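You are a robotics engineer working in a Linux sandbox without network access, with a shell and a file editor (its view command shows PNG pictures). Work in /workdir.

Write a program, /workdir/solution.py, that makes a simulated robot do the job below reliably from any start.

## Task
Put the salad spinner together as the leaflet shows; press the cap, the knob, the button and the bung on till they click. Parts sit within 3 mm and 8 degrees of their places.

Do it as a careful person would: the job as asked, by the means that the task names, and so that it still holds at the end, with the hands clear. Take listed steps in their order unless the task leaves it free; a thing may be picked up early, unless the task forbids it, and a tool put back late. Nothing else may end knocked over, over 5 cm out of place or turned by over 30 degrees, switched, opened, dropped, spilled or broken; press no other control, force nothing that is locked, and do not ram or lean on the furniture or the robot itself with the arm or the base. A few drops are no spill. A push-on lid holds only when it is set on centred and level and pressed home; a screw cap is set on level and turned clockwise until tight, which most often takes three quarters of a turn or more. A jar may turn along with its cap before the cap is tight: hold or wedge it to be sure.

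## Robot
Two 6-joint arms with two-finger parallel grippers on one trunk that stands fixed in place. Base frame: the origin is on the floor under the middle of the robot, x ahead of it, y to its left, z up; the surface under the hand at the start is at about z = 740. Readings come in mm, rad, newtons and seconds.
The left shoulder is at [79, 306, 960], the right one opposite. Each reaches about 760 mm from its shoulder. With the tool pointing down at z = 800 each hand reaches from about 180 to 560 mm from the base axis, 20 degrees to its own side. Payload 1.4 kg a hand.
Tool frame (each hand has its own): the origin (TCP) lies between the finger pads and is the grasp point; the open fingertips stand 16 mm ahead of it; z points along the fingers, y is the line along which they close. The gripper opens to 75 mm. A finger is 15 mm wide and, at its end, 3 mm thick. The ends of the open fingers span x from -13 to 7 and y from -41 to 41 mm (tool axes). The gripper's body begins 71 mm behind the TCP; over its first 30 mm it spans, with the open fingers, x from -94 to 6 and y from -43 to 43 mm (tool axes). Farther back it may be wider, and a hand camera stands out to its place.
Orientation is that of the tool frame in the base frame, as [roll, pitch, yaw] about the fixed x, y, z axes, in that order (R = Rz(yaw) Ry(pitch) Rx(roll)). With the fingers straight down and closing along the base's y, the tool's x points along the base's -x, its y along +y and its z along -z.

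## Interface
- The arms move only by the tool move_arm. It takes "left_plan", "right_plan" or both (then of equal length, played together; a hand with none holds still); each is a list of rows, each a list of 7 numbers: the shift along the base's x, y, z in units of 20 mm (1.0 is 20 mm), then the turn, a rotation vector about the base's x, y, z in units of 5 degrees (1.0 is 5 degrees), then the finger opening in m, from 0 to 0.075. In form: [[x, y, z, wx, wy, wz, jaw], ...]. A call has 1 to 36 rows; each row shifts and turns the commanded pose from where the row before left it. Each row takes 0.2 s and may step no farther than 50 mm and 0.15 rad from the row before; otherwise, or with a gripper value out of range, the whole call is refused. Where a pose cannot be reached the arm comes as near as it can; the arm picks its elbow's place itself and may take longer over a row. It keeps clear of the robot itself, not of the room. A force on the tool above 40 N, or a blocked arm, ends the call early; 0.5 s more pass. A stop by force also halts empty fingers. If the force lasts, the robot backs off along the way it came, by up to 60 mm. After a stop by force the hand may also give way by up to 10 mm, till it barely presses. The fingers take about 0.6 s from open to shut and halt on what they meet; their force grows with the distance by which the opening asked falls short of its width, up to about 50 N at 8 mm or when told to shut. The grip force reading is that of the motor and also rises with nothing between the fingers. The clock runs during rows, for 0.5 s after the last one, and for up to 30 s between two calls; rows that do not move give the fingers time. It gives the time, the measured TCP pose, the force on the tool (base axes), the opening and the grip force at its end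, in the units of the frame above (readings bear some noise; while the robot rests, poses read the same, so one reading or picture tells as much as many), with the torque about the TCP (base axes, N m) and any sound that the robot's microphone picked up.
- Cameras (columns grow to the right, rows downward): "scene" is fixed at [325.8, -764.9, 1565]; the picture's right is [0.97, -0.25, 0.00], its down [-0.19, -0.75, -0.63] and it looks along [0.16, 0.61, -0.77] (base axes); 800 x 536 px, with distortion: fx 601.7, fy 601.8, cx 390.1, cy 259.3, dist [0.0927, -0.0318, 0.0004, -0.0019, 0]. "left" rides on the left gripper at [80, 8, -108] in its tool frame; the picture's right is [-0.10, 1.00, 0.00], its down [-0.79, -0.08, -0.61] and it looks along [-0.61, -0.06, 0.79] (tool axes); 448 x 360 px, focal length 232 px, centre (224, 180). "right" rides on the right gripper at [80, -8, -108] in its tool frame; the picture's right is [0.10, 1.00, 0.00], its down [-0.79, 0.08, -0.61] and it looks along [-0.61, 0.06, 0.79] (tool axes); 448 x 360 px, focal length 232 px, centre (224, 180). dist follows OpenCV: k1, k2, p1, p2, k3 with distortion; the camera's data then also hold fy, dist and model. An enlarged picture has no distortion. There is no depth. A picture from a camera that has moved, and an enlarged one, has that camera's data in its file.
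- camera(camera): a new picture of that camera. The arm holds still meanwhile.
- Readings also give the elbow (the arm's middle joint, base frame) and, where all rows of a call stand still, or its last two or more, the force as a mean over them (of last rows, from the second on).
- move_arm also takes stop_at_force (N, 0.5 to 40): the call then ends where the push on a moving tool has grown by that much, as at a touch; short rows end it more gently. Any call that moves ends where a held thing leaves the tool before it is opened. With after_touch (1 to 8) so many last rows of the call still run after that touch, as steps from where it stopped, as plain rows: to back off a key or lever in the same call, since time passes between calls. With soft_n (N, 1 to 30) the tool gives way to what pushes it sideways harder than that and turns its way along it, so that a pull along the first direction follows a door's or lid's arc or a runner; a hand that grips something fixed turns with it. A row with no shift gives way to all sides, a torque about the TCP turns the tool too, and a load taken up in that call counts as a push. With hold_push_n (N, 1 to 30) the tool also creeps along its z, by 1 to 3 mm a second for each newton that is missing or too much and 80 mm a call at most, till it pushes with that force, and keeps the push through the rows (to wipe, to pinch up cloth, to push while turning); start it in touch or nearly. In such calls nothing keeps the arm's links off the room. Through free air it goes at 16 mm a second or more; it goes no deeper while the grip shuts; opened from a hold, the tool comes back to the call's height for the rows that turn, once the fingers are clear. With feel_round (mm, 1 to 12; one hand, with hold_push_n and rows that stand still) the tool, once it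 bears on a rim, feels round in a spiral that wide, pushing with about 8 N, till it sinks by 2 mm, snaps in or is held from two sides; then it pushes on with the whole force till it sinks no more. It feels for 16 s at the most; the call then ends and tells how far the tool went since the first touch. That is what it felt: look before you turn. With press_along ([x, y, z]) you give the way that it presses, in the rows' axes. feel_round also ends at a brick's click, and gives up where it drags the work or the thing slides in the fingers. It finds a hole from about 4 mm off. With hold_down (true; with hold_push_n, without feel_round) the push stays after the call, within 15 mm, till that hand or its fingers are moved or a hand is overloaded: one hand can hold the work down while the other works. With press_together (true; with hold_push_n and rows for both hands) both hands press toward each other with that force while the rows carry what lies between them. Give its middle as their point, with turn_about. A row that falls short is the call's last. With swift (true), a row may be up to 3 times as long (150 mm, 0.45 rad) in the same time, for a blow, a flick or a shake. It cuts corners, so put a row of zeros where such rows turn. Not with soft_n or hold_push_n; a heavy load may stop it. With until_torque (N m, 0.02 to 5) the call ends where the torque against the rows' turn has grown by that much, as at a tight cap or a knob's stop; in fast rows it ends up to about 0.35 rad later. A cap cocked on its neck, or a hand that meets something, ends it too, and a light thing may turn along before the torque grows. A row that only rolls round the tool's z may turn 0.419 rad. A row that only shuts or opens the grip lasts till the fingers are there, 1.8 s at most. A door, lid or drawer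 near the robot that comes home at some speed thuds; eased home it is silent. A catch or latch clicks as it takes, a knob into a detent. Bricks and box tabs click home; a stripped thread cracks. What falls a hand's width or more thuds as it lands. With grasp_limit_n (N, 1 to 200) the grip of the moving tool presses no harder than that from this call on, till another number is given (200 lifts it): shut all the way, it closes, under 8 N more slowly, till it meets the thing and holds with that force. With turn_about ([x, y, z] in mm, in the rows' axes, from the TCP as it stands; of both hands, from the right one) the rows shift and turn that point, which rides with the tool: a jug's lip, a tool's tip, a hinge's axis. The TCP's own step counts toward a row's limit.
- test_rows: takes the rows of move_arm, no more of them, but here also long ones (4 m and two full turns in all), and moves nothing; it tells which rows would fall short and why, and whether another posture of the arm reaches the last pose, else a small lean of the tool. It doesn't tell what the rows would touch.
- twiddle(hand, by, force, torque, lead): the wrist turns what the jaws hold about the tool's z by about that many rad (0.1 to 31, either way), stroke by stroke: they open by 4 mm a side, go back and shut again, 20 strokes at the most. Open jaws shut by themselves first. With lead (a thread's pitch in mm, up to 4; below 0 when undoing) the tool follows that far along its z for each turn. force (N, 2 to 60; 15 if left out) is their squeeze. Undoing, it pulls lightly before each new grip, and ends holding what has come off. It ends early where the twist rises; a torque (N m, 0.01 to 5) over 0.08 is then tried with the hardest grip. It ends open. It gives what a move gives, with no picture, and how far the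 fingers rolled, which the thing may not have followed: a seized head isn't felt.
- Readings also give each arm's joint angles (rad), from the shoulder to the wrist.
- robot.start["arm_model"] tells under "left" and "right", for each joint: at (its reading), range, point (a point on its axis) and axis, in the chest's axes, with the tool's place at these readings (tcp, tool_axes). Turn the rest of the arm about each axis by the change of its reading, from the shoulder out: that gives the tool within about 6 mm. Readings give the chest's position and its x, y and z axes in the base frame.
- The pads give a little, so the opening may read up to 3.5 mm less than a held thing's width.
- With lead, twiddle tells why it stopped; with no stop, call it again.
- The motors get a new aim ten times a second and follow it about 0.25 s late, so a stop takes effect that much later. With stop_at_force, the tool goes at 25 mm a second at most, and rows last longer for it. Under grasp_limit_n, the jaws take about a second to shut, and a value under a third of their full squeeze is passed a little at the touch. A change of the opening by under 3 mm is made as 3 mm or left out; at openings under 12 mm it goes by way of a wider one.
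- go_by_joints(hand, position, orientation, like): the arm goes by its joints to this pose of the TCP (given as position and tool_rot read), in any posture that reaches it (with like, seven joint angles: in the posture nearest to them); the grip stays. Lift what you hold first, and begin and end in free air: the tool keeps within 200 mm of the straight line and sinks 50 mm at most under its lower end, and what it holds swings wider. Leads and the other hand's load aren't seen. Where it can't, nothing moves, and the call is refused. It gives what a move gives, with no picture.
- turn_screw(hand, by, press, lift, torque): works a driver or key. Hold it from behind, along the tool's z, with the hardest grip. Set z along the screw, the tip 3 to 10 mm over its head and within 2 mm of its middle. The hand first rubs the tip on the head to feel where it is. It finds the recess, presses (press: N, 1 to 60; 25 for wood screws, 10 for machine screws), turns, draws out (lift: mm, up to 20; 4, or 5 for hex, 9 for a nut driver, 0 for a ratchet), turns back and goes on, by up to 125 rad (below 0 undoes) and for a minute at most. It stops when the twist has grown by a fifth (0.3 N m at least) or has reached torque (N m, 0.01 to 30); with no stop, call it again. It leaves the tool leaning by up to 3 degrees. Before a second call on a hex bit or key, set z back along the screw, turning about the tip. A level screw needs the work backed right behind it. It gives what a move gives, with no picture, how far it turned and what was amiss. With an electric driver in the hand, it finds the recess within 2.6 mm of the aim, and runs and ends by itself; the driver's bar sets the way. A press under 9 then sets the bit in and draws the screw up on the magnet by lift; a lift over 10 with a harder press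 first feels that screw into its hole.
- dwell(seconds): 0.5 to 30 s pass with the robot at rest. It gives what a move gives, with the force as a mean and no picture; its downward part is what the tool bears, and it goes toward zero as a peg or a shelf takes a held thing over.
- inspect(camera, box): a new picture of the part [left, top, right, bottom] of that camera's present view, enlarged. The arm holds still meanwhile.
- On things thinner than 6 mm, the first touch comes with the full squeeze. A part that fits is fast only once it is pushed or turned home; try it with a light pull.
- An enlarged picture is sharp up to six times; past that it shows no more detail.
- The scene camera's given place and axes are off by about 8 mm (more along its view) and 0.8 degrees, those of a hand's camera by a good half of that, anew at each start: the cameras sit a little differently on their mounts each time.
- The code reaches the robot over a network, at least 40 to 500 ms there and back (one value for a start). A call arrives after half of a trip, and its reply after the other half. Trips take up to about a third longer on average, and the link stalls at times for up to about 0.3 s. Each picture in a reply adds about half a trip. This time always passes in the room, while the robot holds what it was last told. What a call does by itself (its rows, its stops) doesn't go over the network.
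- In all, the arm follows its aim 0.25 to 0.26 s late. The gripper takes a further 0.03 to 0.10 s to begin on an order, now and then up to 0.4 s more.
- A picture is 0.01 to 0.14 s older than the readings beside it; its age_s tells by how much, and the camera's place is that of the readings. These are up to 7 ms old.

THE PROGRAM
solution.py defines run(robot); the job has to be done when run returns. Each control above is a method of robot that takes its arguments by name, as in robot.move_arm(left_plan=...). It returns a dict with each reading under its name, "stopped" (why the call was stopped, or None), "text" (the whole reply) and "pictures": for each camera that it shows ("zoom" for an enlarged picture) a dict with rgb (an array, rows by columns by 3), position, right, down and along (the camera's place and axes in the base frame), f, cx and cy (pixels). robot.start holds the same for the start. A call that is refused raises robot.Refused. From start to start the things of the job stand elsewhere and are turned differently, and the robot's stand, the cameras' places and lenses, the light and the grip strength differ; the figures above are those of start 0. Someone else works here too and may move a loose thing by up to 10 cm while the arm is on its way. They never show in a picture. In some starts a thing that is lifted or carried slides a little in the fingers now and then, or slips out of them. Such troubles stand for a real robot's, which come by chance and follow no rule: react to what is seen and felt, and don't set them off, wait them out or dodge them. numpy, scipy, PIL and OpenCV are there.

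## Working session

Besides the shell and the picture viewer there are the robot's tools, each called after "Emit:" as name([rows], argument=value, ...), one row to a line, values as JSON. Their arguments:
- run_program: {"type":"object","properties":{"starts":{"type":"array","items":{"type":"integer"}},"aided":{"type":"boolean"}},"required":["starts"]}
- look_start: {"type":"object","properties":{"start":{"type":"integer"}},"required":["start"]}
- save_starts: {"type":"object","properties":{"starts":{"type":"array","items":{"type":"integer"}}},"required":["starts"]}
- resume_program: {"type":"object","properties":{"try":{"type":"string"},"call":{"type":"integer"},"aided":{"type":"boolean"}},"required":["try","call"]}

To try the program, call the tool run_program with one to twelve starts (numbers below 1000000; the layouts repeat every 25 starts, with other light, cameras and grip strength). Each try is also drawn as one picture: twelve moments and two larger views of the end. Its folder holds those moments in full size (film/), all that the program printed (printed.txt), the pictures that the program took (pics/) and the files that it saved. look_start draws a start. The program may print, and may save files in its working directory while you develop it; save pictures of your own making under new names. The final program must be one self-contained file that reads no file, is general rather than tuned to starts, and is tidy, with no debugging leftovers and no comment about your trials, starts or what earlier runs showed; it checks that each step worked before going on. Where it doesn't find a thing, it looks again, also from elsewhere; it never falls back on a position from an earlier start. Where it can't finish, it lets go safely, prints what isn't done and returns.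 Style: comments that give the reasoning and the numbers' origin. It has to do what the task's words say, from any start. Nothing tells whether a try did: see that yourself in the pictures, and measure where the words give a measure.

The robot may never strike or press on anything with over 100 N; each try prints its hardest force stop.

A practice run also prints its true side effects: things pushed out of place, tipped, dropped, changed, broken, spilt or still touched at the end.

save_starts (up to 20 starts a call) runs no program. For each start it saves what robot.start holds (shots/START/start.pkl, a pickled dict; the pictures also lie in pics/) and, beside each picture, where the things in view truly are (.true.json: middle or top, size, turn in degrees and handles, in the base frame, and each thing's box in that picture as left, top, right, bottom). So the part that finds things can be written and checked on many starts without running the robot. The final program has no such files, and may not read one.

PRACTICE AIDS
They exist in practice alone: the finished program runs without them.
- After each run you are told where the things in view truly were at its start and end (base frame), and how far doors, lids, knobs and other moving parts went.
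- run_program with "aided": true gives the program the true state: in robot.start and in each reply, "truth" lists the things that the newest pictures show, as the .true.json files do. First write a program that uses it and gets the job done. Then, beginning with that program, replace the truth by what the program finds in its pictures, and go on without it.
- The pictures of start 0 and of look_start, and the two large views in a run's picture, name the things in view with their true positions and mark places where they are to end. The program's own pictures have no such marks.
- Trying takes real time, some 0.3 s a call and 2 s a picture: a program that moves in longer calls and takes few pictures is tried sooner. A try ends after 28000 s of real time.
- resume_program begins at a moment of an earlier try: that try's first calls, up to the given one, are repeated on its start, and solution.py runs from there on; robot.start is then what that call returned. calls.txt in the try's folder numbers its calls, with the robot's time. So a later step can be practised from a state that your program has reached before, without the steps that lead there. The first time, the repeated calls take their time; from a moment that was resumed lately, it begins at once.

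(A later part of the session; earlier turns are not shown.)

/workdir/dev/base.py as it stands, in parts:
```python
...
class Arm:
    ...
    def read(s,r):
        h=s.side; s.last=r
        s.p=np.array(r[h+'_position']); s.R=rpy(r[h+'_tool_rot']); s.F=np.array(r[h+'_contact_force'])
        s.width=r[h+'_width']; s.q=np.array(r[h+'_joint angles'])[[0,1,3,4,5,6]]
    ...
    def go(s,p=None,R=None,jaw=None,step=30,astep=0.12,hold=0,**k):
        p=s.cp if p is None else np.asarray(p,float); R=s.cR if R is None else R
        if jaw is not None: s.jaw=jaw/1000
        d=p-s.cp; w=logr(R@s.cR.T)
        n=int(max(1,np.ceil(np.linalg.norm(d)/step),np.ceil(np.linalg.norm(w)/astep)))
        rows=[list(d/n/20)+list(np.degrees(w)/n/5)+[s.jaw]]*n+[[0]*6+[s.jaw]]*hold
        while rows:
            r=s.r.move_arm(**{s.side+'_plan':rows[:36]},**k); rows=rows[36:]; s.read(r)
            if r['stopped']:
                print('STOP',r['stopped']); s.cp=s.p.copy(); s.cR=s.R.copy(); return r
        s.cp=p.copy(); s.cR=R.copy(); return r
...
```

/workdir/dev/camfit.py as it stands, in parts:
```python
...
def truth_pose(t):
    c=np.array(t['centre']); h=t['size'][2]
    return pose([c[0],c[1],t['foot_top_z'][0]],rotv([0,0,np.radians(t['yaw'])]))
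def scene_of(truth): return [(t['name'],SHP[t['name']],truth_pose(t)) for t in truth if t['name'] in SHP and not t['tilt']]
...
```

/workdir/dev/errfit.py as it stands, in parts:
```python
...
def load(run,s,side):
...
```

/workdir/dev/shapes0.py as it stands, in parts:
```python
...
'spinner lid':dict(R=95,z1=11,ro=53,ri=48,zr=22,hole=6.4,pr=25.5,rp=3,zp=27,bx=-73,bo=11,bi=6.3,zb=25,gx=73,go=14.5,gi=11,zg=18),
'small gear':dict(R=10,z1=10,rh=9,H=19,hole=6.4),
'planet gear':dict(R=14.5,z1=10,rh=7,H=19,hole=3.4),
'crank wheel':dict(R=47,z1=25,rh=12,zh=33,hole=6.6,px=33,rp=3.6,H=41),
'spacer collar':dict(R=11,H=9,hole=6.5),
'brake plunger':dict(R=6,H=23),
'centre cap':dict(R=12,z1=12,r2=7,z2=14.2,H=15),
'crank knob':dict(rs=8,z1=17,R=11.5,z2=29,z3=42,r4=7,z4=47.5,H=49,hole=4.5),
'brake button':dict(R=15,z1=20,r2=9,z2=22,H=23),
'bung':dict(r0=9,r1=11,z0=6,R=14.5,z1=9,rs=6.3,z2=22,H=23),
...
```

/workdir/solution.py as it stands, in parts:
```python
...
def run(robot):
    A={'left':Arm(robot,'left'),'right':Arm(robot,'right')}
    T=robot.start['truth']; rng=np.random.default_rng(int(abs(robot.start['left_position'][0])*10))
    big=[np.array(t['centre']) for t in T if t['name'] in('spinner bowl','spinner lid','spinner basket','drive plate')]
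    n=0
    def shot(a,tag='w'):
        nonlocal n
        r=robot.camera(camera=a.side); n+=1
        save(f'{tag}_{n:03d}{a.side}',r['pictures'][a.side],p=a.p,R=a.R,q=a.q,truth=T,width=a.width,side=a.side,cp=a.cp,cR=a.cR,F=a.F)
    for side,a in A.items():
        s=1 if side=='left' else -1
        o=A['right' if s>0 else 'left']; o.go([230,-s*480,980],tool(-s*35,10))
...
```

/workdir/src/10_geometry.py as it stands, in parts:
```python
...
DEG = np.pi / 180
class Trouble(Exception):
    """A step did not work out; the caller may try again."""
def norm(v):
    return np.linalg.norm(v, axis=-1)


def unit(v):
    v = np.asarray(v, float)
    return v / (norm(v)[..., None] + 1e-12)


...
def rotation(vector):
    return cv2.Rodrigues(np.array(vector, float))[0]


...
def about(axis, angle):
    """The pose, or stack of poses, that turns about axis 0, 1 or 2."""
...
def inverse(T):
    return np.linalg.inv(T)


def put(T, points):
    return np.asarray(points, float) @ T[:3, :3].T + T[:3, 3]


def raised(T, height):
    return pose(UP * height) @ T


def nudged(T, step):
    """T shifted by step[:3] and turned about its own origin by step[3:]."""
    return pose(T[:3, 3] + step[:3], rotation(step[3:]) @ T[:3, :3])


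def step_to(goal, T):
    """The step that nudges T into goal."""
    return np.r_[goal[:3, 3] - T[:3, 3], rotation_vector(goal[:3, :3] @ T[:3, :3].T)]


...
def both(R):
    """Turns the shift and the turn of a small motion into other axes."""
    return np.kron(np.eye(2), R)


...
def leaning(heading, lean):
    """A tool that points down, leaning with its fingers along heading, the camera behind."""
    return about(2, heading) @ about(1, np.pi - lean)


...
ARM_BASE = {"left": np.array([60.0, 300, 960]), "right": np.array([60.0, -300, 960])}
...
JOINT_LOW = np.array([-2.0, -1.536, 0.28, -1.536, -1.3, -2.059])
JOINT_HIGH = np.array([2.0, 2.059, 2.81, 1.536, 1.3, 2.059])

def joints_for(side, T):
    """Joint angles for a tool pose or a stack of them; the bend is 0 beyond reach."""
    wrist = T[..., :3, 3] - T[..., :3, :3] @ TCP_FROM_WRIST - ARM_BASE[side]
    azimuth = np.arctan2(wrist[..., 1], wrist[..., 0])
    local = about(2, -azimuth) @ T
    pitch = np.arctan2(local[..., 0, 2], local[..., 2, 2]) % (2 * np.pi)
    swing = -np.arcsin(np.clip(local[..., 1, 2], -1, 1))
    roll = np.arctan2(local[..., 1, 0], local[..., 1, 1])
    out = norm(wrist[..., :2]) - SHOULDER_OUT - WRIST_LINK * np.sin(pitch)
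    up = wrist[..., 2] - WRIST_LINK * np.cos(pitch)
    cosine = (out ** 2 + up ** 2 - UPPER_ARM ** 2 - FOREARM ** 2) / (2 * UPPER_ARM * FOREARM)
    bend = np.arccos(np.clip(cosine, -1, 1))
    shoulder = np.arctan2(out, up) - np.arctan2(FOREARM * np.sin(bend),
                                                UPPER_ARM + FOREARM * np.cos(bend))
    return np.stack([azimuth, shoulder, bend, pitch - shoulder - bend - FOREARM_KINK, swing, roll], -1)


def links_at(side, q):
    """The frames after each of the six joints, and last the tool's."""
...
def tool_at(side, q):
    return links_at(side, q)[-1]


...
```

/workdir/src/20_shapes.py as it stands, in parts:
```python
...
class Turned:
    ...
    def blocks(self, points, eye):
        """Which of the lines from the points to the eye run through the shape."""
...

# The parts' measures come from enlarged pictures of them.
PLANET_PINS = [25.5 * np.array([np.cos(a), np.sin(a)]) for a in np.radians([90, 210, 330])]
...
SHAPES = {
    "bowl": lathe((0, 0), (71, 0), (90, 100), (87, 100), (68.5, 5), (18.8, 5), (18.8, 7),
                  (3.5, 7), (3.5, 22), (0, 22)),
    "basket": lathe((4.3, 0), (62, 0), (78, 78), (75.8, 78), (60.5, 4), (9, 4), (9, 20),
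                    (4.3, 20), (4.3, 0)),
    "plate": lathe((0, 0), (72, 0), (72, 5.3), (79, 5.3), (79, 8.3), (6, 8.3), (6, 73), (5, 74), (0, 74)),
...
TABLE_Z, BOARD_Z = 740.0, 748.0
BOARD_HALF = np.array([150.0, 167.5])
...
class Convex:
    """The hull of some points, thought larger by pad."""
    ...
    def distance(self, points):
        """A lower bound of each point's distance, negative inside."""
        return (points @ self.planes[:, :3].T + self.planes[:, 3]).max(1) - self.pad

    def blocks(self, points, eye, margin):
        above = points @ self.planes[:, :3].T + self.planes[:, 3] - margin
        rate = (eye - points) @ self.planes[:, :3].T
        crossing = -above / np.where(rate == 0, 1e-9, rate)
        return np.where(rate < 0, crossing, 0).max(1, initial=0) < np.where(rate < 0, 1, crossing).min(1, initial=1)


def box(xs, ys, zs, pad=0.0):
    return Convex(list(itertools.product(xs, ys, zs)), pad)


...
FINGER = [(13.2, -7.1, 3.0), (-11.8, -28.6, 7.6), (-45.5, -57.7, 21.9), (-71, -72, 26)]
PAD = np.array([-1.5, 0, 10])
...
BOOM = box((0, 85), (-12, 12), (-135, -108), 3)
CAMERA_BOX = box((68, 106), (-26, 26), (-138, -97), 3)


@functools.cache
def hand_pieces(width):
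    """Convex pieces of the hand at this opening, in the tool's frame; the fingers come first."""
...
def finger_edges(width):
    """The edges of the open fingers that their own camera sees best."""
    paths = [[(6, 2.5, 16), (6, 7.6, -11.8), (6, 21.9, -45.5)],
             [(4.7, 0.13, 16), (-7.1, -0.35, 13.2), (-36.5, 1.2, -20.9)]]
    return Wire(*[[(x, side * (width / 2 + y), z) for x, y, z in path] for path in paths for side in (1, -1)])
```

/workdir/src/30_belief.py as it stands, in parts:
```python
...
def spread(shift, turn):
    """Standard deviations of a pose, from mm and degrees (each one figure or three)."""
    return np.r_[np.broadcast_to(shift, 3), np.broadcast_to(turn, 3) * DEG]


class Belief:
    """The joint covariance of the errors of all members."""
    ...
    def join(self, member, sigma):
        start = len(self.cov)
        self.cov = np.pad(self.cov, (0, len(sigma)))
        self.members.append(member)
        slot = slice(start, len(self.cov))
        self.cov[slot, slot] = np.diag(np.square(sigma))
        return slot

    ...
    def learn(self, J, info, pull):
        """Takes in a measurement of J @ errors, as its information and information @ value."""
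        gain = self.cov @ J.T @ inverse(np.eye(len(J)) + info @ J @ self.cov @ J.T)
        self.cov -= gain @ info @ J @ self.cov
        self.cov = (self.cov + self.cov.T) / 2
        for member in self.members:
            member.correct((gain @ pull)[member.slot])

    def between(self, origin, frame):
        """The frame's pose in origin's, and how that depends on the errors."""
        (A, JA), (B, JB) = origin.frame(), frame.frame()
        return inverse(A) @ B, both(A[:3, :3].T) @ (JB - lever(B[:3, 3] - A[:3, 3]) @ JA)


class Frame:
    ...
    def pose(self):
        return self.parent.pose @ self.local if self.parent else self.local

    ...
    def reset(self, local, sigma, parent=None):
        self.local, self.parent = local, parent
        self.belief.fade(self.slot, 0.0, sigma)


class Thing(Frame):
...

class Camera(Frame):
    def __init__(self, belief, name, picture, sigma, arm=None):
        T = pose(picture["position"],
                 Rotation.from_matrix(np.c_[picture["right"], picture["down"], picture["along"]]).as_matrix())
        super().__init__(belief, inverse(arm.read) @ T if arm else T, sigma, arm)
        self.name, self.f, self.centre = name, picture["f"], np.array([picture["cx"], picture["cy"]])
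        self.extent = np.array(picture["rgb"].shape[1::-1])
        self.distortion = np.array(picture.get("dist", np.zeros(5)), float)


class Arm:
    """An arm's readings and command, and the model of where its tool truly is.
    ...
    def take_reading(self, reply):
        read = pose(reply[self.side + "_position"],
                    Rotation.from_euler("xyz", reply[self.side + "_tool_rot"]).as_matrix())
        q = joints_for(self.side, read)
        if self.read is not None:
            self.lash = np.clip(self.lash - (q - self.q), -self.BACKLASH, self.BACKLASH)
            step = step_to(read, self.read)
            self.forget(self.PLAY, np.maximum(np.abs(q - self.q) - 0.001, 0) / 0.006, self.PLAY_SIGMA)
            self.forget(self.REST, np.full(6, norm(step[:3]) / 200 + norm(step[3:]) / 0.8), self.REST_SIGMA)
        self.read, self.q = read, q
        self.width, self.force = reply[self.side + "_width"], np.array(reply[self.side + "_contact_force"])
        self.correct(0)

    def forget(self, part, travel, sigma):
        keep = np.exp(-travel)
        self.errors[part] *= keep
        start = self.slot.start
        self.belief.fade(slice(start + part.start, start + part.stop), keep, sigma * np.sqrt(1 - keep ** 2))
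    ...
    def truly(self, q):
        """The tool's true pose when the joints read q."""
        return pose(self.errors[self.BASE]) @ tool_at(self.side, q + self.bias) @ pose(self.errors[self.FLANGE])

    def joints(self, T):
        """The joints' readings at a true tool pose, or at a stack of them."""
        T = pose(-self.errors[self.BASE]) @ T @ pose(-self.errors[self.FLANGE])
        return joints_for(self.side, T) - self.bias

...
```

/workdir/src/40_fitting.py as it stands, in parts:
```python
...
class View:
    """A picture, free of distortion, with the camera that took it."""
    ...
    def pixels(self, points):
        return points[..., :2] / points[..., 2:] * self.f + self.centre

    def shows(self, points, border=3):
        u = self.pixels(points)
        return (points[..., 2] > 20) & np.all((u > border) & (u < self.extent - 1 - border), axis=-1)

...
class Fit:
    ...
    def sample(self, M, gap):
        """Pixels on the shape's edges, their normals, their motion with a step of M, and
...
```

```bash
cd /workdir && python3 - <<'E'
import re
s=open('src/10_geometry.py').read()
s=s.replace('''def joints_for(side, T):
    """Joint angles for a tool pose or a stack of them; the bend is 0 beyond reach."""''','''def joints_for(side, T, least_bend=0.0):
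    """Joint angles for a tool pose or a stack of them. Beyond reach, the arm points that way."""''')
s=s.replace("bend = np.arccos(np.clip(cosine, -1, 1))","bend = np.arccos(np.clip(cosine, -1, np.cos(least_bend)))")
open('src/10_geometry.py','w').write(s)
s=open('src/30_belief.py').read()
s=s.replace("def joints(self, T):","def joints(self, T, least_bend=0.0):").replace("return joints_for(self.side, T) - self.bias","return joints_for(self.side, T, least_bend) - self.bias")
open('src/30_belief.py','w').write(s)
E
cat > src/50_planning.py <<'E'

# ======================================================================================
# Choosing grips, postures and paths
# ======================================================================================

TRUNK_X, TRUNK_TOP = 165.0, 925.0  # the robot's own trunk, with a margin
SPINS = about(2, np.arange(0, 360, 10) * DEG)


def strain(arm, T):
    """The cost of the arm's posture at each tool pose; infinite out of reach."""
    q = arm.joints(T)
    room = np.minimum(q - JOINT_LOW, JOINT_HIGH - q).min(-1)
    cost = 0.06 / (np.maximum(room, 0) + 0.03) + 0.15 * q[..., 5] ** 2 + 0.5 * q[..., 4] ** 2
    return np.where(room > 0.04, cost, np.inf)


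def body_points(arm):
    """Points all over a hand and along its forearm."""
    points = [(a + b) / 2 for piece in hand_pieces(round(arm.width))
              for a, b in itertools.combinations_with_replacement(piece.corners, 2)]
    _, _, elbow, wrist, *_ = links_at(arm.side, arm.q)
    forearm = np.linspace(elbow[:3, 3], wrist[:3, 3], 8)[:, None] + 45 * np.r_[np.eye(3), -np.eye(3)]
    return np.r_[put(arm.pose, points), forearm.reshape(-1, 3)]


class Obstacles:
    """What a hand has to keep clear of: clouds of points, the table with its boards, the trunk."""

    def __init__(self, clouds, boards=None):
        self.points, self.boards = np.vstack([np.zeros((0, 3)), *clouds]), boards

    def floor(self, points):
        z = np.full(len(points), TABLE_Z)
        for board in self.boards:
            z[np.all(np.abs(put(board, points)[:, :2]) < BOARD_HALF + 2, axis=1)] = BOARD_Z
        return z

    def gaps(self, T, pieces):
        """Each piece's distance from the clouds, and from table and trunk, up to 40 mm."""
        points = (self.points - T[:3, 3]) @ T[:3, :3]
        points = points[np.abs(points - [0, 0, -90]).max(1) < 240]
        gaps = np.full((2, len(pieces)), 40.0)
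        for i, piece in enumerate(pieces):
            offset = points - piece.middle
            near = points[np.einsum("ni,ni->n", offset, offset) < (piece.size + 25) ** 2]
            gaps[0, i] = piece.distance(near).min(initial=40)
            if self.boards is not None:
                corners = put(T, piece.corners)
                below = corners[:, 2] - (self.floor(corners) if corners[:, 2].min() < BOARD_Z + 25 else BOARD_Z)
                trunk = np.maximum(corners[:, 0] - TRUNK_X, corners[:, 2] - TRUNK_TOP)
                gaps[1, i] = min(below.min() - piece.pad, trunk.min(), 40)
        return gaps

    def crowding(self, T, width, lifts=(0,)):
        """The cost of how near the hand comes to things at T and above it; infinite if it touches."""
        gaps = np.full((2, 8), 40.0)
        for lift in lifts:
            gaps = np.minimum(gaps, self.gaps(raised(T, lift), hand_pieces(round(width))))
            if gaps.min() < 0.5:
                return np.inf
        gaps[1, :4] += 5  # the fingertips are meant to come near the table
        return 2 * np.exp(-gaps[:, :4] / 2.5).sum() + 2 * np.exp(-gaps[:, 4:] / 6).sum()


class Grip:
    """A way to hold a part: the tool's pose in the part's frame, which may spin about its axis."""

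    def __init__(self, lean, width, low, cost, wall=0.0, flare=0.0):
        # The pad's point is set as low as the leaning fingertip allows.
        hand = leaning(0, lean) @ pose(-PAD)
        tip = put(hand, [(6, 0, 16), (FINGER[0][1], 0, FINGER[0][0])])[:, 2].min()
        self.hold = pose((0, wall, low)) @ about(0, -np.sign(wall) * flare) @ raised(hand, -tip)
        self.lean, self.width = lean, width
        self.cost = cost + 0.6 * (lean / DEG / 45 - 0.3) ** 2


# Where a part can be held: (width, least height of the fingertips, cost), and for a pinch
# on a wall, that wall's radius and flare.
HOLDS = {
    "bowl": [(3, 80, 0, 84.8, 10.8 * DEG)],
    "basket": [(18, 8, 0), (2.2, 60, 3, 73.2, 11.6 * DEG)],
    "plate": [(12, 42, 0)],
    "lid": [(5, 12.5, 0, 50.5)],
    "sun": [(18, 11, 0)],
    "planet": [(14, 11, 0), (29, 2, 0.7)],
    "wheel": [(24, 26.2, 0)],
    "collar": [(22, 1.7, 0)],
    "knob": [(23, 27, 0)],
    "cap": [(24, 2.5, 0)],
    "plunger": [(12, 13, 0)],
    "button": [(30, 8, 0)],
    "bung": [(12.6, 11, 0)],
}


@functools.cache
def grips_for(kind):
    grips = [Grip(lean * DEG, width, low, cost, *[sign * wall[0], *wall[1:]] if wall else [])
             for width, low, cost, *wall in HOLDS[kind]
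             for sign in ((1, -1) if wall else (1,)) for lean in range(-60, 71, 5)]
    return sorted(grips, key=lambda grip: grip.cost)


def cheapest(bounds, extra, limit=np.inf):
    """The least bounds[i] + extra(i) under limit, and its i; extra is costly, and never negative."""
    best = None
    for i in np.argsort(bounds):
        if bounds[i] >= limit:
            break
        cost = bounds[i] + extra(i)
        if cost < limit:
            limit, best = cost, i
    return (np.inf, None) if best is None else (limit, best)


def path_to(arm, goal, obstacles):
    """Joint postures from here to the true tool pose goal: up, across and down, as low as is safe."""
    pieces = hand_pieces(round(max(arm.width, arm.jaw)))
    if arm.load:
        pieces = pieces + [Convex(put(arm.load.local, arm.load.shape.cloud[::5]), 2)]
    options = []
    for height in (None, 830, 870, 910, 950, 990, 1040, 1100):
        stops = [arm.q, arm.joints(goal)]
        if height:
            if height < min(arm.pose[2, 3], goal[2, 3]):
                continue
            stops[1:1] = [np.clip(arm.joints(raised(T, max(height - T[2, 3], 0)), 0.4),
                                  JOINT_LOW + 0.04, JOINT_HIGH - 0.04) for T in (arm.pose, goal)]
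        path = np.vstack([np.linspace(a, b, int(np.abs(b - a).max() / 0.05) + 2)[1:]
                          for a, b in itertools.pairwise(stops)])
        poses = np.array([arm.pose] + [arm.truly(q) for q in path])
        lengths = norm(np.diff(poses[:, :3, 3], axis=0))
        gaps = np.array([obstacles.gaps(T, pieces).min() for T in poses[1:]])
        if gaps.min() > min(0, gaps[-1] - 1, obstacles.gaps(arm.pose, pieces).min() - 1):
            options.append(((lengths + 2) @ (1 + 40 * np.exp(-gaps / 7)), path))
            if gaps.min() > 25:
                break
    if not options:
        raise Trouble(f"the {arm.side} hand has no free way there")
    return min(options, key=lambda option: option[0])[1]
E
cat > src/60_bench.py <<'E'

# ======================================================================================
# Moving and looking
# ======================================================================================

GOOD_MATCH = 0.5  # a shape laid on mere wood grain and shadows finds fewer of its edges


class Bench:
    """The robot and all that is known of its workplace."""

    def __init__(self, robot):
        self.robot, self.belief = robot, Belief()
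        self.arms = [Arm(self.belief, side, robot.start) for side in ARM_BASE]
        # The scene camera's stated place is off by about 8 mm and 0.8 degrees.
        self.scene = Camera(self.belief, "scene", robot.start["pictures"]["scene"], spread(10, 1))
        self.boards = [Thing(self.belief, "board") for _ in range(2)]
        self.parts = [Thing(self.belief, kind) for kind in SHAPES for _ in range(3 if kind == "planet" else 1)]

    def part(self, kind):
        return next(part for part in self.parts if part.kind == kind)

    def other(self, arm):
        return self.arms[1 - self.arms.index(arm)]

    def ask(self, control, **arguments):
        reply = getattr(self.robot, control)(**arguments)
        DEV.asked(self, control, arguments, reply)  # dev
        for arm in self.arms:
            arm.take_reading(reply)
        return reply

    def obstacles(self, without=(), arms=()):
        clouds = [put(part.pose, part.shape.cloud) for part in self.parts if part.known and part not in without]
        return Obstacles(clouds + [body_points(arm) for arm in arms],
                         [inverse(board.pose) for board in self.boards if board.known])

    # ---------------------------------------------------------------------- moving

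    def drive(self, arm, commands, pace=30, rest=0, **options):
        """Takes the commanded pose through these poses, by up to pace mm a row, and then
        stands still for rest rows. Gives the last reply; its "stopped" tells of any early end."""
        steps = np.array([step_to(b, a) for a, b in itertools.pairwise([arm.command, *commands])])
        marks = np.r_[0, np.cumsum(np.maximum(norm(steps[:, :3]) / pace, norm(steps[:, 3:]) / 0.13) + 1e-6)]
        count = int(np.ceil(marks[-1]))
        times = np.linspace(0, marks[-1], count + 1)[1:]
        if count > 3:  # the first and the last row go at a third of the pace
            times = np.interp(np.arange(1, count + 3), [0, 1, count + 1, count + 2],
                              [0, 1 / 3, marks[-1] - 1 / 3, marks[-1]])
        legs = np.minimum(np.searchsorted(marks, times), len(steps)) - 1
        poses = [nudged([arm.command, *commands][i], steps[i] * (t - marks[i]) / (marks[i + 1] - marks[i]))
                 for i, t in zip(legs, times)]
        poses += poses[-1:] * rest
        for first in range(0, len(poses), 36):
            batch = poses[first:first + 36]
            rows = [[*map(float, step_to(b, a) / spread(20, 5)), arm.jaw / 1000]
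                    for a, b in itertools.pairwise([arm.command, *batch])]
            reply = self.ask("move_arm", **{arm.side + "_plan": rows}, **options)
            arm.command = batch[-1]
            if "out of reach" in reply["text"]:
                reply["stopped"] = reply["stopped"] or "out of reach"
            if reply["stopped"]:
                arm.command = arm.read  # the robot goes on from where the arm has got to
                break
        return reply

    def travel(self, arm, goal, without=()):
        """Goes to a true tool pose, over whatever is in the way."""
        path = path_to(arm, goal, self.obstacles([arm.load, *without], [self.other(arm)]))
        reply = self.drive(arm, [tool_at(arm.side, q) for q in path], 28 if arm.load else 42, rest=1)
        if reply["stopped"]:
            raise Trouble(f"the {arm.side} arm was stopped on its way: {reply['stopped']}")

    def glide(self, arm, goal, within=1.0, tries=1, pace=12, **options):
        """Goes straight to a true tool pose nearby. Friction leaves the arm some mm off its
        command, so each try moves the command by what is still missing."""
        for _ in range(tries):
            step = step_to(goal, arm.pose)
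            if norm(step[:3]) < within and norm(step[3:]) < 1.2 * DEG * within:
                break
            reply = self.drive(arm, [nudged(arm.command, step)], pace, **options)
            if reply["stopped"]:
                raise Trouble(f"the {arm.side} arm was stopped: {reply['stopped']}")

    def set_jaw(self, arm, opening, **options):
        arm.jaw = float(np.clip(opening, 0, 75))
        return self.drive(arm, [arm.command], **options)

    def park(self, arm):
        """Swings the arm out to its side, where it hides nothing and is in nobody's way."""
        way = np.sign(ARM_BASE[arm.side][1]) * 58 * DEG
        goal = pose(ARM_BASE[arm.side]) @ about(2, way) @ pose((260, 0, 45)) @ leaning(0, 10 * DEG)
        if norm(step_to(goal, arm.pose)[:3]) > 50:
            self.travel(arm, goal)

    # ---------------------------------------------------------------------- looking

    def shoot(self, camera, point=None, radius=None):
        """A picture; given a point, an enlarged one that holds this many mm around it."""
        if point is not None:
            x, y, z = put(inverse(camera.pose), point)
            k1, k2 = camera.distortion[:2]
            ray = np.array([x, y]) / max(z, 20)
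            middle = camera.centre + camera.f * ray * (1 + k1 * ray @ ray + k2 * (ray @ ray) ** 2)
            # Enlarged pictures gain nothing past six times.
            share = max(2 * radius * camera.f / max(z, 20) * np.sqrt(1 + ray @ ray) / camera.extent[1], 1 / 6)
            if share < 0.85:
                half = camera.extent * share / 2
                middle = np.clip(middle, half, camera.extent - half)
                window = [int(round(v)) for v in (*(middle - half), *(middle + half))]
                return View(camera, self.ask("inspect", camera=camera.name, box=window)["pictures"]["zoom"])
        return View(camera, self.ask("camera", camera=camera.name)["pictures"][camera.name])

    def cover(self, camera, thing=None):
        """A test of which points (in the camera's frame) hands and other parts hide from it."""
        eye, covers = inverse(camera.pose), []
        for part in self.parts:
            if part.known and part is not thing:
                covers.append((eye @ part.pose, part.shape, {}))
        for arm in self.arms:
            own = camera is arm.camera
            covers += [(eye @ arm.pose, piece, {"margin": 1 if own else 2 + piece.pad})
                       for piece in hand_pieces(round(arm.width))[:4 if own else None]]
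            if not own:
                _, upper, fore, *_ = links_at(arm.side, arm.q)
                covers += [(eye @ T, ARM_LINK, {"margin": 5}) for T in (upper, fore)]
        covers = [(inverse(M), put(M, shape.middle), shape, more) for M, shape, more in covers]

        def hidden(points):
            hit, rays, far = np.zeros(len(points), bool), unit(points), norm(points)
            for back, middle, shape, more in covers:
                along = np.clip(rays @ middle, 0, far)
                near = ~hit & (norm(rays * along[:, None] - middle) < shape.size + 5)
                if near.any():
                    hit[near] = shape.blocks(put(back, points[near]), back[:3, 3], **more)
            return hit
        return hidden

    def fit(self, view, thing):
        M, J = self.belief.between(view.camera, thing)
        fit = Fit(view, thing.shape, M, J @ self.belief.cov @ J.T, self.cover(view.camera, thing))
        fit.J = J
        return fit

    def measure(self, view, thing):
        """Learns from where the thing is in this view. Gives the fit, with `good` set."""
        fit = self.fit(view, thing)
        fit.good = fit.match > GOOD_MATCH and fit.count >= 14 and fit.surprise < 30
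        DEV.fitted(self, view, thing, fit)  # dev
        if fit.good:
            self.belief.learn(fit.J, fit.info, fit.pull)
        return fit

    def take_bearings(self, view, without=()):
        """Measures the large parts in a view, which fixes where its camera truly is."""
        large = [part for part in self.parts if part.known and part.shape.radius > 40 and part not in without
                 and view.shows(put(inverse(view.camera.pose), part.middle), -40)]
        large.sort(key=lambda part: -unit(put(inverse(view.camera.pose), part.middle))[2])
        return sum(self.measure(view, part).good for part in large)

    def check_fingers(self, arm):
        """Measures where the camera sits on the hand, by the open fingers in its picture."""
        good = 0
        for view in self.shoot(arm.camera, put(arm.pose, (-12, 0, 0)), 48), self.shoot(arm.camera):
            M, J = self.belief.between(arm.camera, arm)
            fit = Fit(view, finger_edges(arm.width), M, J @ self.belief.cov @ J.T,
                      lambda points: np.zeros(len(points), bool))
            fit.good = fit.match > 0.6 and fit.surprise < 30
            DEV.fitted(self, view, None, fit)  # dev
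            if fit.good:
                self.belief.learn(J, fit.info, fit.pull)
                good += 1
        return good
E
python3 - <<'E'
s=open('/workdir/src/20_shapes.py').read()
s=s.replace("CAMERA_BOX = box((68, 106), (-26, 26), (-138, -97), 3)\n","CAMERA_BOX = box((68, 106), (-26, 26), (-138, -97), 3)\nARM_LINK = box((-55, 55), (-45, 45), (-40, 300))\n")
open('/workdir/src/20_shapes.py','w').write(s)
E
cat > dev/devtools.py <<'E'
"""development helpers, exec'd into the program's namespace"""
import time, pickle, os, sys, json
np.set_printoptions(precision=2, suppress=True, linewidth=170)
TRUE={'spinner bowl':'bowl','spinner basket':'basket','drive plate':'plate','spinner lid':'lid','small gear':'sun','planet gear':'planet','crank wheel':'wheel','spacer collar':'collar','brake plunger':'plunger','centre cap':'cap','crank knob':'knob','brake button':'button','bung':'bung','basket board':'board','gear board':'board'}
def overlay(view, items, scale=2, im=None):
    if im is None: im=cv2.resize(view.rgb,None,fx=scale,fy=scale,interpolation=cv2.INTER_CUBIC)[...,::-1].copy()
    for u,col in items:
        for p in (u+.5)*scale-.5: cv2.circle(im,(int(p[0]*16),int(p[1]*16)),15,col,-1,cv2.LINE_AA,4)
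    return im
class Dev:
    def __init__(s): s.f=None; s.n=0; s.t=0; s.view=None; s.truth={}; s.t0=time.time(); s.keep=True; s.quiet=False; s.last=None
    def note(s,*a):
        if s.quiet: return
        if s.f is None: s.f=open('log.txt','a',buffering=1)
        print(f'[{s.n} {s.t:.0f}s r{time.time()-s.t0:.0f}]',*a,file=s.f)
    def asked(s,b,control,args,r):
        s.flush(); s.n+=1; s.t=r.get('time',s.t); s.last=r; s.bench=b
        if r.get('truth'): s.newest=r['truth']
        for p in r.get('pictures',{}).values(): s.pic=p
        if control=='move_arm':
            for side in('left','right'):
                if side+'_plan' in args:
                    o={k:v for k,v in args.items() if 'plan' not in k}; pl=np.array(args[side+'_plan']); d=pl[:,:3].sum(0)*20
                    extra=[l for l in r['text'].split('\n') if any(k in l.lower() for k in('sound','click','heard','thud','stopp','short','felt','reach','left the'))]
                    s.note('move',side[0],len(pl),d,'->',np.array(r[side+'_position']),'F',np.array(r[side+'_contact_force']),'w',r[side+'_width'],r[side+'_finger_force'],o or '',r['stopped'] or '',*extra)
    def fitted(s,b,view,thing,fit):
        if s.quiet: return
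        if view is not s.view: s.flush(); s.view=view; s.items=[]; s.names=[]; s.vn=s.n; s.recs=[]; s.vpic=s.pic
        name=thing.name if thing else 'fingers'
        if fit.count:
            u=fit.sample(fit.pose,5)[0]; s.items.append((u,(255,0,255) if fit.good else (0,0,255)))
            d=both(view.camera.pose[:3,:3])@step_to(fit.pose,fit.guess)
            s.note(f'  fit {view.camera.name} px{fit.px:.1f} {name} m{fit.match:.2f} n{fit.count} s{fit.surprise:.1f}','ok' if fit.good else 'BAD','d',d[:3],d[3:]/DEG)
        else: s.note(f'  fit {view.camera.name} {name} not visible')
        s.names.append(f'{name} {fit.match:.2f}')
        s.recs.append(dict(kind=thing.kind if thing else None,guess=fit.guess,cov=fit.cov,pose=fit.pose,good=fit.good,match=fit.match,count=fit.count,
            held=bool(thing and isinstance(thing.parent,Arm)),cam=view.camera.pose,parts=[(p.kind,p.pose,p is thing) for p in b.parts if p.known],arms=[(a.side,a.pose,a.width,a.q) for a in b.arms]))
    def flush(s):
        if s.view is None: return
        im=overlay(s.view,s.items,2 if s.view.extent[0]<500 else 1.4); cv2.putText(im,f'{s.vn} '+', '.join(s.names),(4,18),0,.55,(0,255,255),1,cv2.LINE_AA)
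        os.makedirs('v',exist_ok=True); cv2.imwrite(f'v/{s.vn:04d}{s.view.camera.name[0]}.jpg',im,[1,80])
        if s.keep:
            pic=dict(s.vpic); pic['rgb']=cv2.imencode('.jpg',pic['rgb'],[1,96,cv2.IMWRITE_JPEG_SAMPLING_FACTOR,0x111111])[1]
            pickle.dump((s.view.camera.name,pic,s.recs),open(f'v/{s.vn:04d}.pkl','wb'))
        s.view=None
    def snap(s,b,camera,point=None,radius=None,tag=''):
        v=b.shoot(camera,point,radius); os.makedirs('v',exist_ok=True); cv2.imwrite(f'v/{s.n:04d}{tag}.jpg',v.rgb[...,::-1],[1,90]); return v
def true_pose(t):
    c=np.array(t['centre'],float); k=TRUE[t['name']]
    if k=='board': return pose([c[0],c[1],748],rotation([0,0,(t['yaw']+90)*DEG]))
    return pose([c[0],c[1],t['foot_top_z'][0] if not t['tilt'] else c[2]-t['size'][2]/2],rotation([0,0,t.get('yaw',0)*DEG]))
def seed_from_truth(b,truth):
    for t in truth:
        k=TRUE.get(t['name'])
        if not k: continue
        T=true_pose(t); same=[p for p in b.parts+b.boards if p.kind==k]
        if any(p.known and norm(p.pose[:2,3]-T[:2,3])<15 for p in same): continue
        free=[p for p in same if not p.known]
        if free:
            free[0].reset(T,spread((3,3,.15),(.1,.1,2)) if not t['tilt'] else spread(3,(20,20,1))); free[0].known=True
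DEV=Dev()
E
cat > dev/build.py <<'E'
"""python3 dev/build.py [extra.py]  -> solution.py (development build);  --final strips dev lines"""
import sys,glob,re
final='--final' in sys.argv; extra=[a for a in sys.argv[1:] if a.endswith('.py')]
src=''.join(open(f).read()+'\n' for f in sorted(glob.glob('/workdir/src/*.py')))
src=re.sub(r'\n{4,}','\n\n\n',src).rstrip()+'\n'
if final: src=''.join(l for l in src.splitlines(True) if not l.rstrip().endswith('# dev'))
else: src+='\n\n'+open('/workdir/dev/devtools.py').read()+''.join('\n'+open(f).read() for f in extra)
out='/workdir/tmp/lib.py' if '--lib' in sys.argv else '/workdir/solution.py'
open(out,'w').write(src); compile(src,out,'exec'); print(out,src.count('\n'),'lines')
E
cat > dev/exp1.py <<'E'
def viewing(arm,point,distance,heading,lean):
    T=leaning(heading,lean); C=T@arm.camera.local
    return pose(np.asarray(point)-C[:3,3]-distance*unit(C[:3,2]*.8+C[:3,1]*-.15))@T
def radial(arm,point):
    d=point-ARM_BASE[arm.side]; return np.arctan2(d[1],d[0])
def calibrate(b):
    for arm in b.arms:
        s=1 if arm.side=='left' else -1
        big=[p for p in b.parts if p.shape.radius>70 and p.known]; big.sort(key=lambda p:norm(p.middle-ARM_BASE[arm.side]))
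        c=(big[0].middle+big[1].middle)/2
        for i,(dh,lean,dist) in enumerate([(0,5,340),(45*s,20,300),(-40*s,10,320),(10*s,42,330)]):
            T=viewing(arm,c,dist,radial(arm,c)+dh*DEG,lean*DEG); T[2,3]=max(T[2,3],910)
            if not np.isfinite(strain(arm,T)+b.obstacles().crowding(T,75)): DEV.note('skip',i); continue
            arm.jaw=75 if i%2==0 else 40
            b.travel(arm,T)
            if i<2: b.check_fingers(arm)
            b.take_bearings(b.shoot(arm.camera))
            DEV.note('errors',arm.errors[:6]/DEG,arm.errors[6:12]/DEG,arm.errors[18:24],arm.camera.local[:3,3])
        b.park(arm)
def start(robot):
    b=Bench(robot); seed_from_truth(b,robot.start['truth'])
    for arm in b.arms: b.park(arm)
    v=b.shoot(b.scene); seed_from_truth(b,DEV.last['truth']); b.take_bearings(v)
    for t in b.boards: b.measure(v,t)
    return b
def run(robot):
    b=start(robot); calibrate(b)
    L,R=b.arms
    # look at one hand with the other
    b.travel(R,pose((330,-130,960))@leaning(80*DEG,50*DEG))
    for i,(h,lean) in enumerate([(0,20),(-70,20),(-90,60)]):
        b.travel(L,pose((400,130,930))@leaning(h*DEG,lean*DEG)); b.take_bearings(b.shoot(L.camera))
        for cam in (R.camera,b.scene):
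            if cam is R.camera: b.take_bearings(b.shoot(cam))
            v=b.shoot(cam,put(L.pose,(0,0,-100)),170); M=inverse(cam.pose)@L.pose
            im=overlay(v,[])
            for pc in hand_pieces(round(L.width)):
                u=(v.pixels(put(M,pc.corners))+.5)*2; cv2.polylines(im,[cv2.convexHull(u.astype(np.int32))],True,(0,255,0),1,cv2.LINE_AA)
            cv2.imwrite(f'hand{i}{cam.name}.jpg',(255*(im/255)**.6).astype(np.uint8))
    b.park(R); b.travel(L,pose((330,300,950))@leaning(0,10*DEG))
    # trunk map
    rng=np.random.default_rng(0); out=[]
    while len(out)<250:
        T=pose((rng.uniform(200,380),rng.uniform(0,560),rng.uniform(760,950)))@leaning(rng.uniform(-90,90)*DEG,rng.uniform(-20,55)*DEG)
        q=joints_for('left',T); c=put(T,CAMERA_BOX.corners)
        if (q<JOINT_LOW+.05).any() or (q>JOINT_HIGH-.05).any() or c[:,0].min()>200: continue
        t=robot.test_rows(left_plan=[[*map(float,step_to(T,L.command)/spread(20,5)),.075]])['text']; out.append((T,t))
    pickle.dump(out,open('trunk.pkl','wb')); DEV.flush()
E
python3 dev/build.py dev/exp1.py
```

```text
/workdir/solution.py 1115 lines
```

Emit:
run_program(starts=[1], aided=true)

```text
start 1: the program crashed; ended at 7 s after 3 calls; force stops 0; side effects: none; picture: runs/008_start1/film.png
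truly, at the start (base frame, mm): spinner bowl middle [508.0, 40.0, 790.0], turned -90.0 degrees; spinner basket middle [586.0, 380.0, 787.0], turned -90.0 degrees; drive plate middle [430.0, 256.0, 785.0], turned -90.0 degrees; spinner lid middle [570.0, -283.0, 761.0], turned -90.0 degrees; small gear middle [617.0, -115.0, 757.0], turned 20.0 degrees; planet gear middle [573.0, -128.0, 757.0], turned -90.0 degrees; planet gear middle [498.0, -118.0, 757.0], turned -8.0 degrees; planet gear middle [428.0, -91.0, 757.0], turned 43.0 degrees; crank wheel middle [386.0, -325.0, 768.0], turned 119.0 degrees; spacer collar middle [433.0, -208.0, 752.0], turned -90.0 degrees; brake plunger middle [623.0, 69.0, 751.0], turned 112.0 degrees; centre cap middle [373.0, -142.0, 755.0], turned -52.0 degrees; crank knob middle [638.0, 160.0, 754.0], turned -140.0 degrees; brake button middle [453.0, 428.0, 759.0], turned -90.0 degrees; bung middle [367.0, 460.0, 759.0], turned -176.0 degrees; gear board middle [508.0, -238.0, 744.0], turned -90.0 degrees
truly, at the end (base frame, mm): spinner bowl middle [508.0, 40.0, 790.0], turned -90.0 degrees; spinner basket middle [586.0, 380.0, 787.0], turned -90.0 degrees; drive plate middle [430.0, 256.0, 785.0], turned -90.0 degrees; spinner lid middle [570.0, -283.0, 761.0], turned -90.0 degrees; small gear middle [617.0, -115.0, 757.0], turned 20.0 degrees; planet gear middle [573.0, -128.0, 757.0], turned -90.0 degrees; planet gear middle [498.0, -118.0, 757.0], turned -8.0 degrees; planet gear middle [428.0, -91.0, 757.0], turned 43.0 degrees; crank wheel middle [386.0, -325.0, 768.0], turned 119.0 degrees; spacer collar middle [433.0, -208.0, 752.0], turned -90.0 degrees; brake plunger middle [623.0, 69.0, 751.0], turned 112.0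 degrees; centre cap middle [373.0, -142.0, 755.0], turned -52.0 degrees; crank knob middle [638.0, 160.0, 754.0], turned -140.0 degrees; brake button middle [453.0, 428.0, 759.0], turned -90.0 degrees; bung middle [367.0, 460.0, 759.0], turned -176.0 degrees; checked napkin middle [437.0, -521.0, 765.0], its own corners [[418.0, -581.0, 741.0], [520.0, -510.0, 742.0], [496.0, -581.0, 787.0], [344.0, -535.0, 741.0]], 17% lying open
Traceback (most recent call last):
  File "solution.py", line 1094, in run
    b=start(robot); calibrate(b)
  File "solution.py", line 1090, in start
    v=b.shoot(b.scene); seed_from_truth(b,DEV.last['truth']); b.take_bearings(v)
  File "solution.py", line 942, in shoot
    return View(camera, self.ask("camera", camera=camera.name)["pictures"][camera.name])
                        ~~~~~~~~^^^^^^^^^^^^^^^^^^^^^^^^^^^^^^
  File "solution.py", line 860, in ask
    arm.take_reading(reply)
    ~~~~~~~~~~~~~~~~^^^^^^^
  File "solution.py", line 491, in take_reading
    read = pose(reply[self.side + "_position"],
                ~~~~~^^^^^^^^^^^^^^^^^^^^^^^^^
KeyError: 'left_position'
```

```bash
cd /workdir && python3 - <<'E'
s=open('src/30_belief.py').read()
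s=s.replace('''        T = pose(picture["position"],
                 Rotation.from_matrix(np.c_[picture["right"], picture["down"], picture["along"]]).as_matrix())
        super().__init__(belief, inverse(arm.read) @ T if arm else T, sigma, arm)
''','''        self.mount = inverse(arm.read) @ stated_pose(picture) if arm else stated_pose(picture)
        super().__init__(belief, self.mount, sigma, arm)
''')
s=s.replace('''class Camera(Frame):''','''def stated_pose(picture):
    axes = np.c_[picture["right"], picture["down"], picture["along"]]
    return pose(picture["position"], Rotation.from_matrix(axes).as_matrix())


class Camera(Frame):''')
s=s.replace('''        read = pose(reply[self.side + "_position"],
                    Rotation.from_euler("xyz", reply[self.side + "_tool_rot"]).as_matrix())
        q = joints_for(self.side, read)
''','''        self.width, self.force = reply[self.side + "_width"], np.array(reply[self.side + "_contact_force"])
        self.take_pose(pose(reply[self.side + "_position"],
                            Rotation.from_euler("xyz", reply[self.side + "_tool_rot"]).as_matrix()))

    def take_pose(self, read):
        q = joints_for(self.side, read)
''')
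s=s.replace('''        self.read, self.q = read, q
        self.width, self.force = reply[self.side + "_width"], np.array(reply[self.side + "_contact_force"])
''','''        self.read, self.q = read, q
''')
open('src/30_belief.py','w').write(s)
s=open('src/60_bench.py').read()
s=s.replace('''        for arm in self.arms:
            arm.take_reading(reply)
        return reply
''','''        for arm in self.arms:
            if arm.side + "_position" in reply:
                arm.take_reading(reply)
            elif arguments["camera"] == arm.side:  # a picture's place tells how far the arm has crept
                picture, = reply["pictures"].values()
                arm.take_pose(stated_pose(picture) @ inverse(arm.camera.mount))
        return reply
''')
open('src/60_bench.py','w').write(s)
E
python3 dev/build.py dev/exp1.py
```

```text
/workdir/solution.py 1125 lines
```

Emit:
run_program(starts=[1], aided=true)

```text
start 1: the program ran to its end; ended at 149 s after 295 calls; force stops 0; side effects: none; picture: runs/009_start1/film.png
truly, at the start (base frame, mm): spinner bowl middle [508.0, 40.0, 790.0], turned -90.0 degrees; spinner basket middle [586.0, 380.0, 787.0], turned -90.0 degrees; drive plate middle [430.0, 256.0, 785.0], turned -90.0 degrees; spinner lid middle [570.0, -283.0, 761.0], turned -90.0 degrees; small gear middle [617.0, -115.0, 757.0], turned 20.0 degrees; planet gear middle [573.0, -128.0, 757.0], turned -90.0 degrees; planet gear middle [498.0, -118.0, 757.0], turned -8.0 degrees; planet gear middle [428.0, -91.0, 757.0], turned 43.0 degrees; crank wheel middle [386.0, -325.0, 768.0], turned 119.0 degrees; spacer collar middle [433.0, -208.0, 752.0], turned -90.0 degrees; brake plunger middle [623.0, 69.0, 751.0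], turned 112.0 degrees; centre cap middle [373.0, -142.0, 755.0], turned -52.0 degrees; crank knob middle [638.0, 160.0, 754.0], turned -140.0 degrees; brake button middle [453.0, 428.0, 759.0], turned -90.0 degrees; bung middle [367.0, 460.0, 759.0], turned -176.0 degrees; gear board middle [508.0, -238.0, 744.0], turned -90.0 degrees
truly, at the end (base frame, mm): spinner bowl middle [508.0, 40.0, 790.0], turned -90.0 degrees; spinner basket middle [586.0, 380.0, 787.0], turned -90.0 degrees; drive plate middle [430.0, 256.0, 785.0], turned -90.0 degrees; spinner lid middle [570.0, -283.0, 761.0], turned -90.0 degrees; small gear middle [617.0, -115.0, 757.0], turned 20.0 degrees; planet gear middle [573.0, -128.0, 757.0], turned -90.0 degrees; planet gear middle [498.0, -118.0, 757.0], turned -8.0 degrees; planet gear middle [428.0, -91.0, 757.0], turned 43.0 degrees; crank wheel middle [386.0, -325.0, 768.0], turned 119.0 degrees; spacer collar middle [433.0, -208.0, 752.0], turned -90.0 degrees; brake plunger middle [623.0, 69.0, 751.0], turned 112.0 degrees; centre cap middle [373.0, -142.0, 755.0], turned -52.0 degrees; crank knob middle [638.0, 160.0, 754.0], turned -140.0 degrees; brake button middle [453.0, 428.0, 759.0], turned -90.0 degrees; bung middle [367.0, 460.0, 759.0], turned -176.0 degrees; basket board middle [508.0, 318.0, 744.0], turned -90.0 degrees
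```

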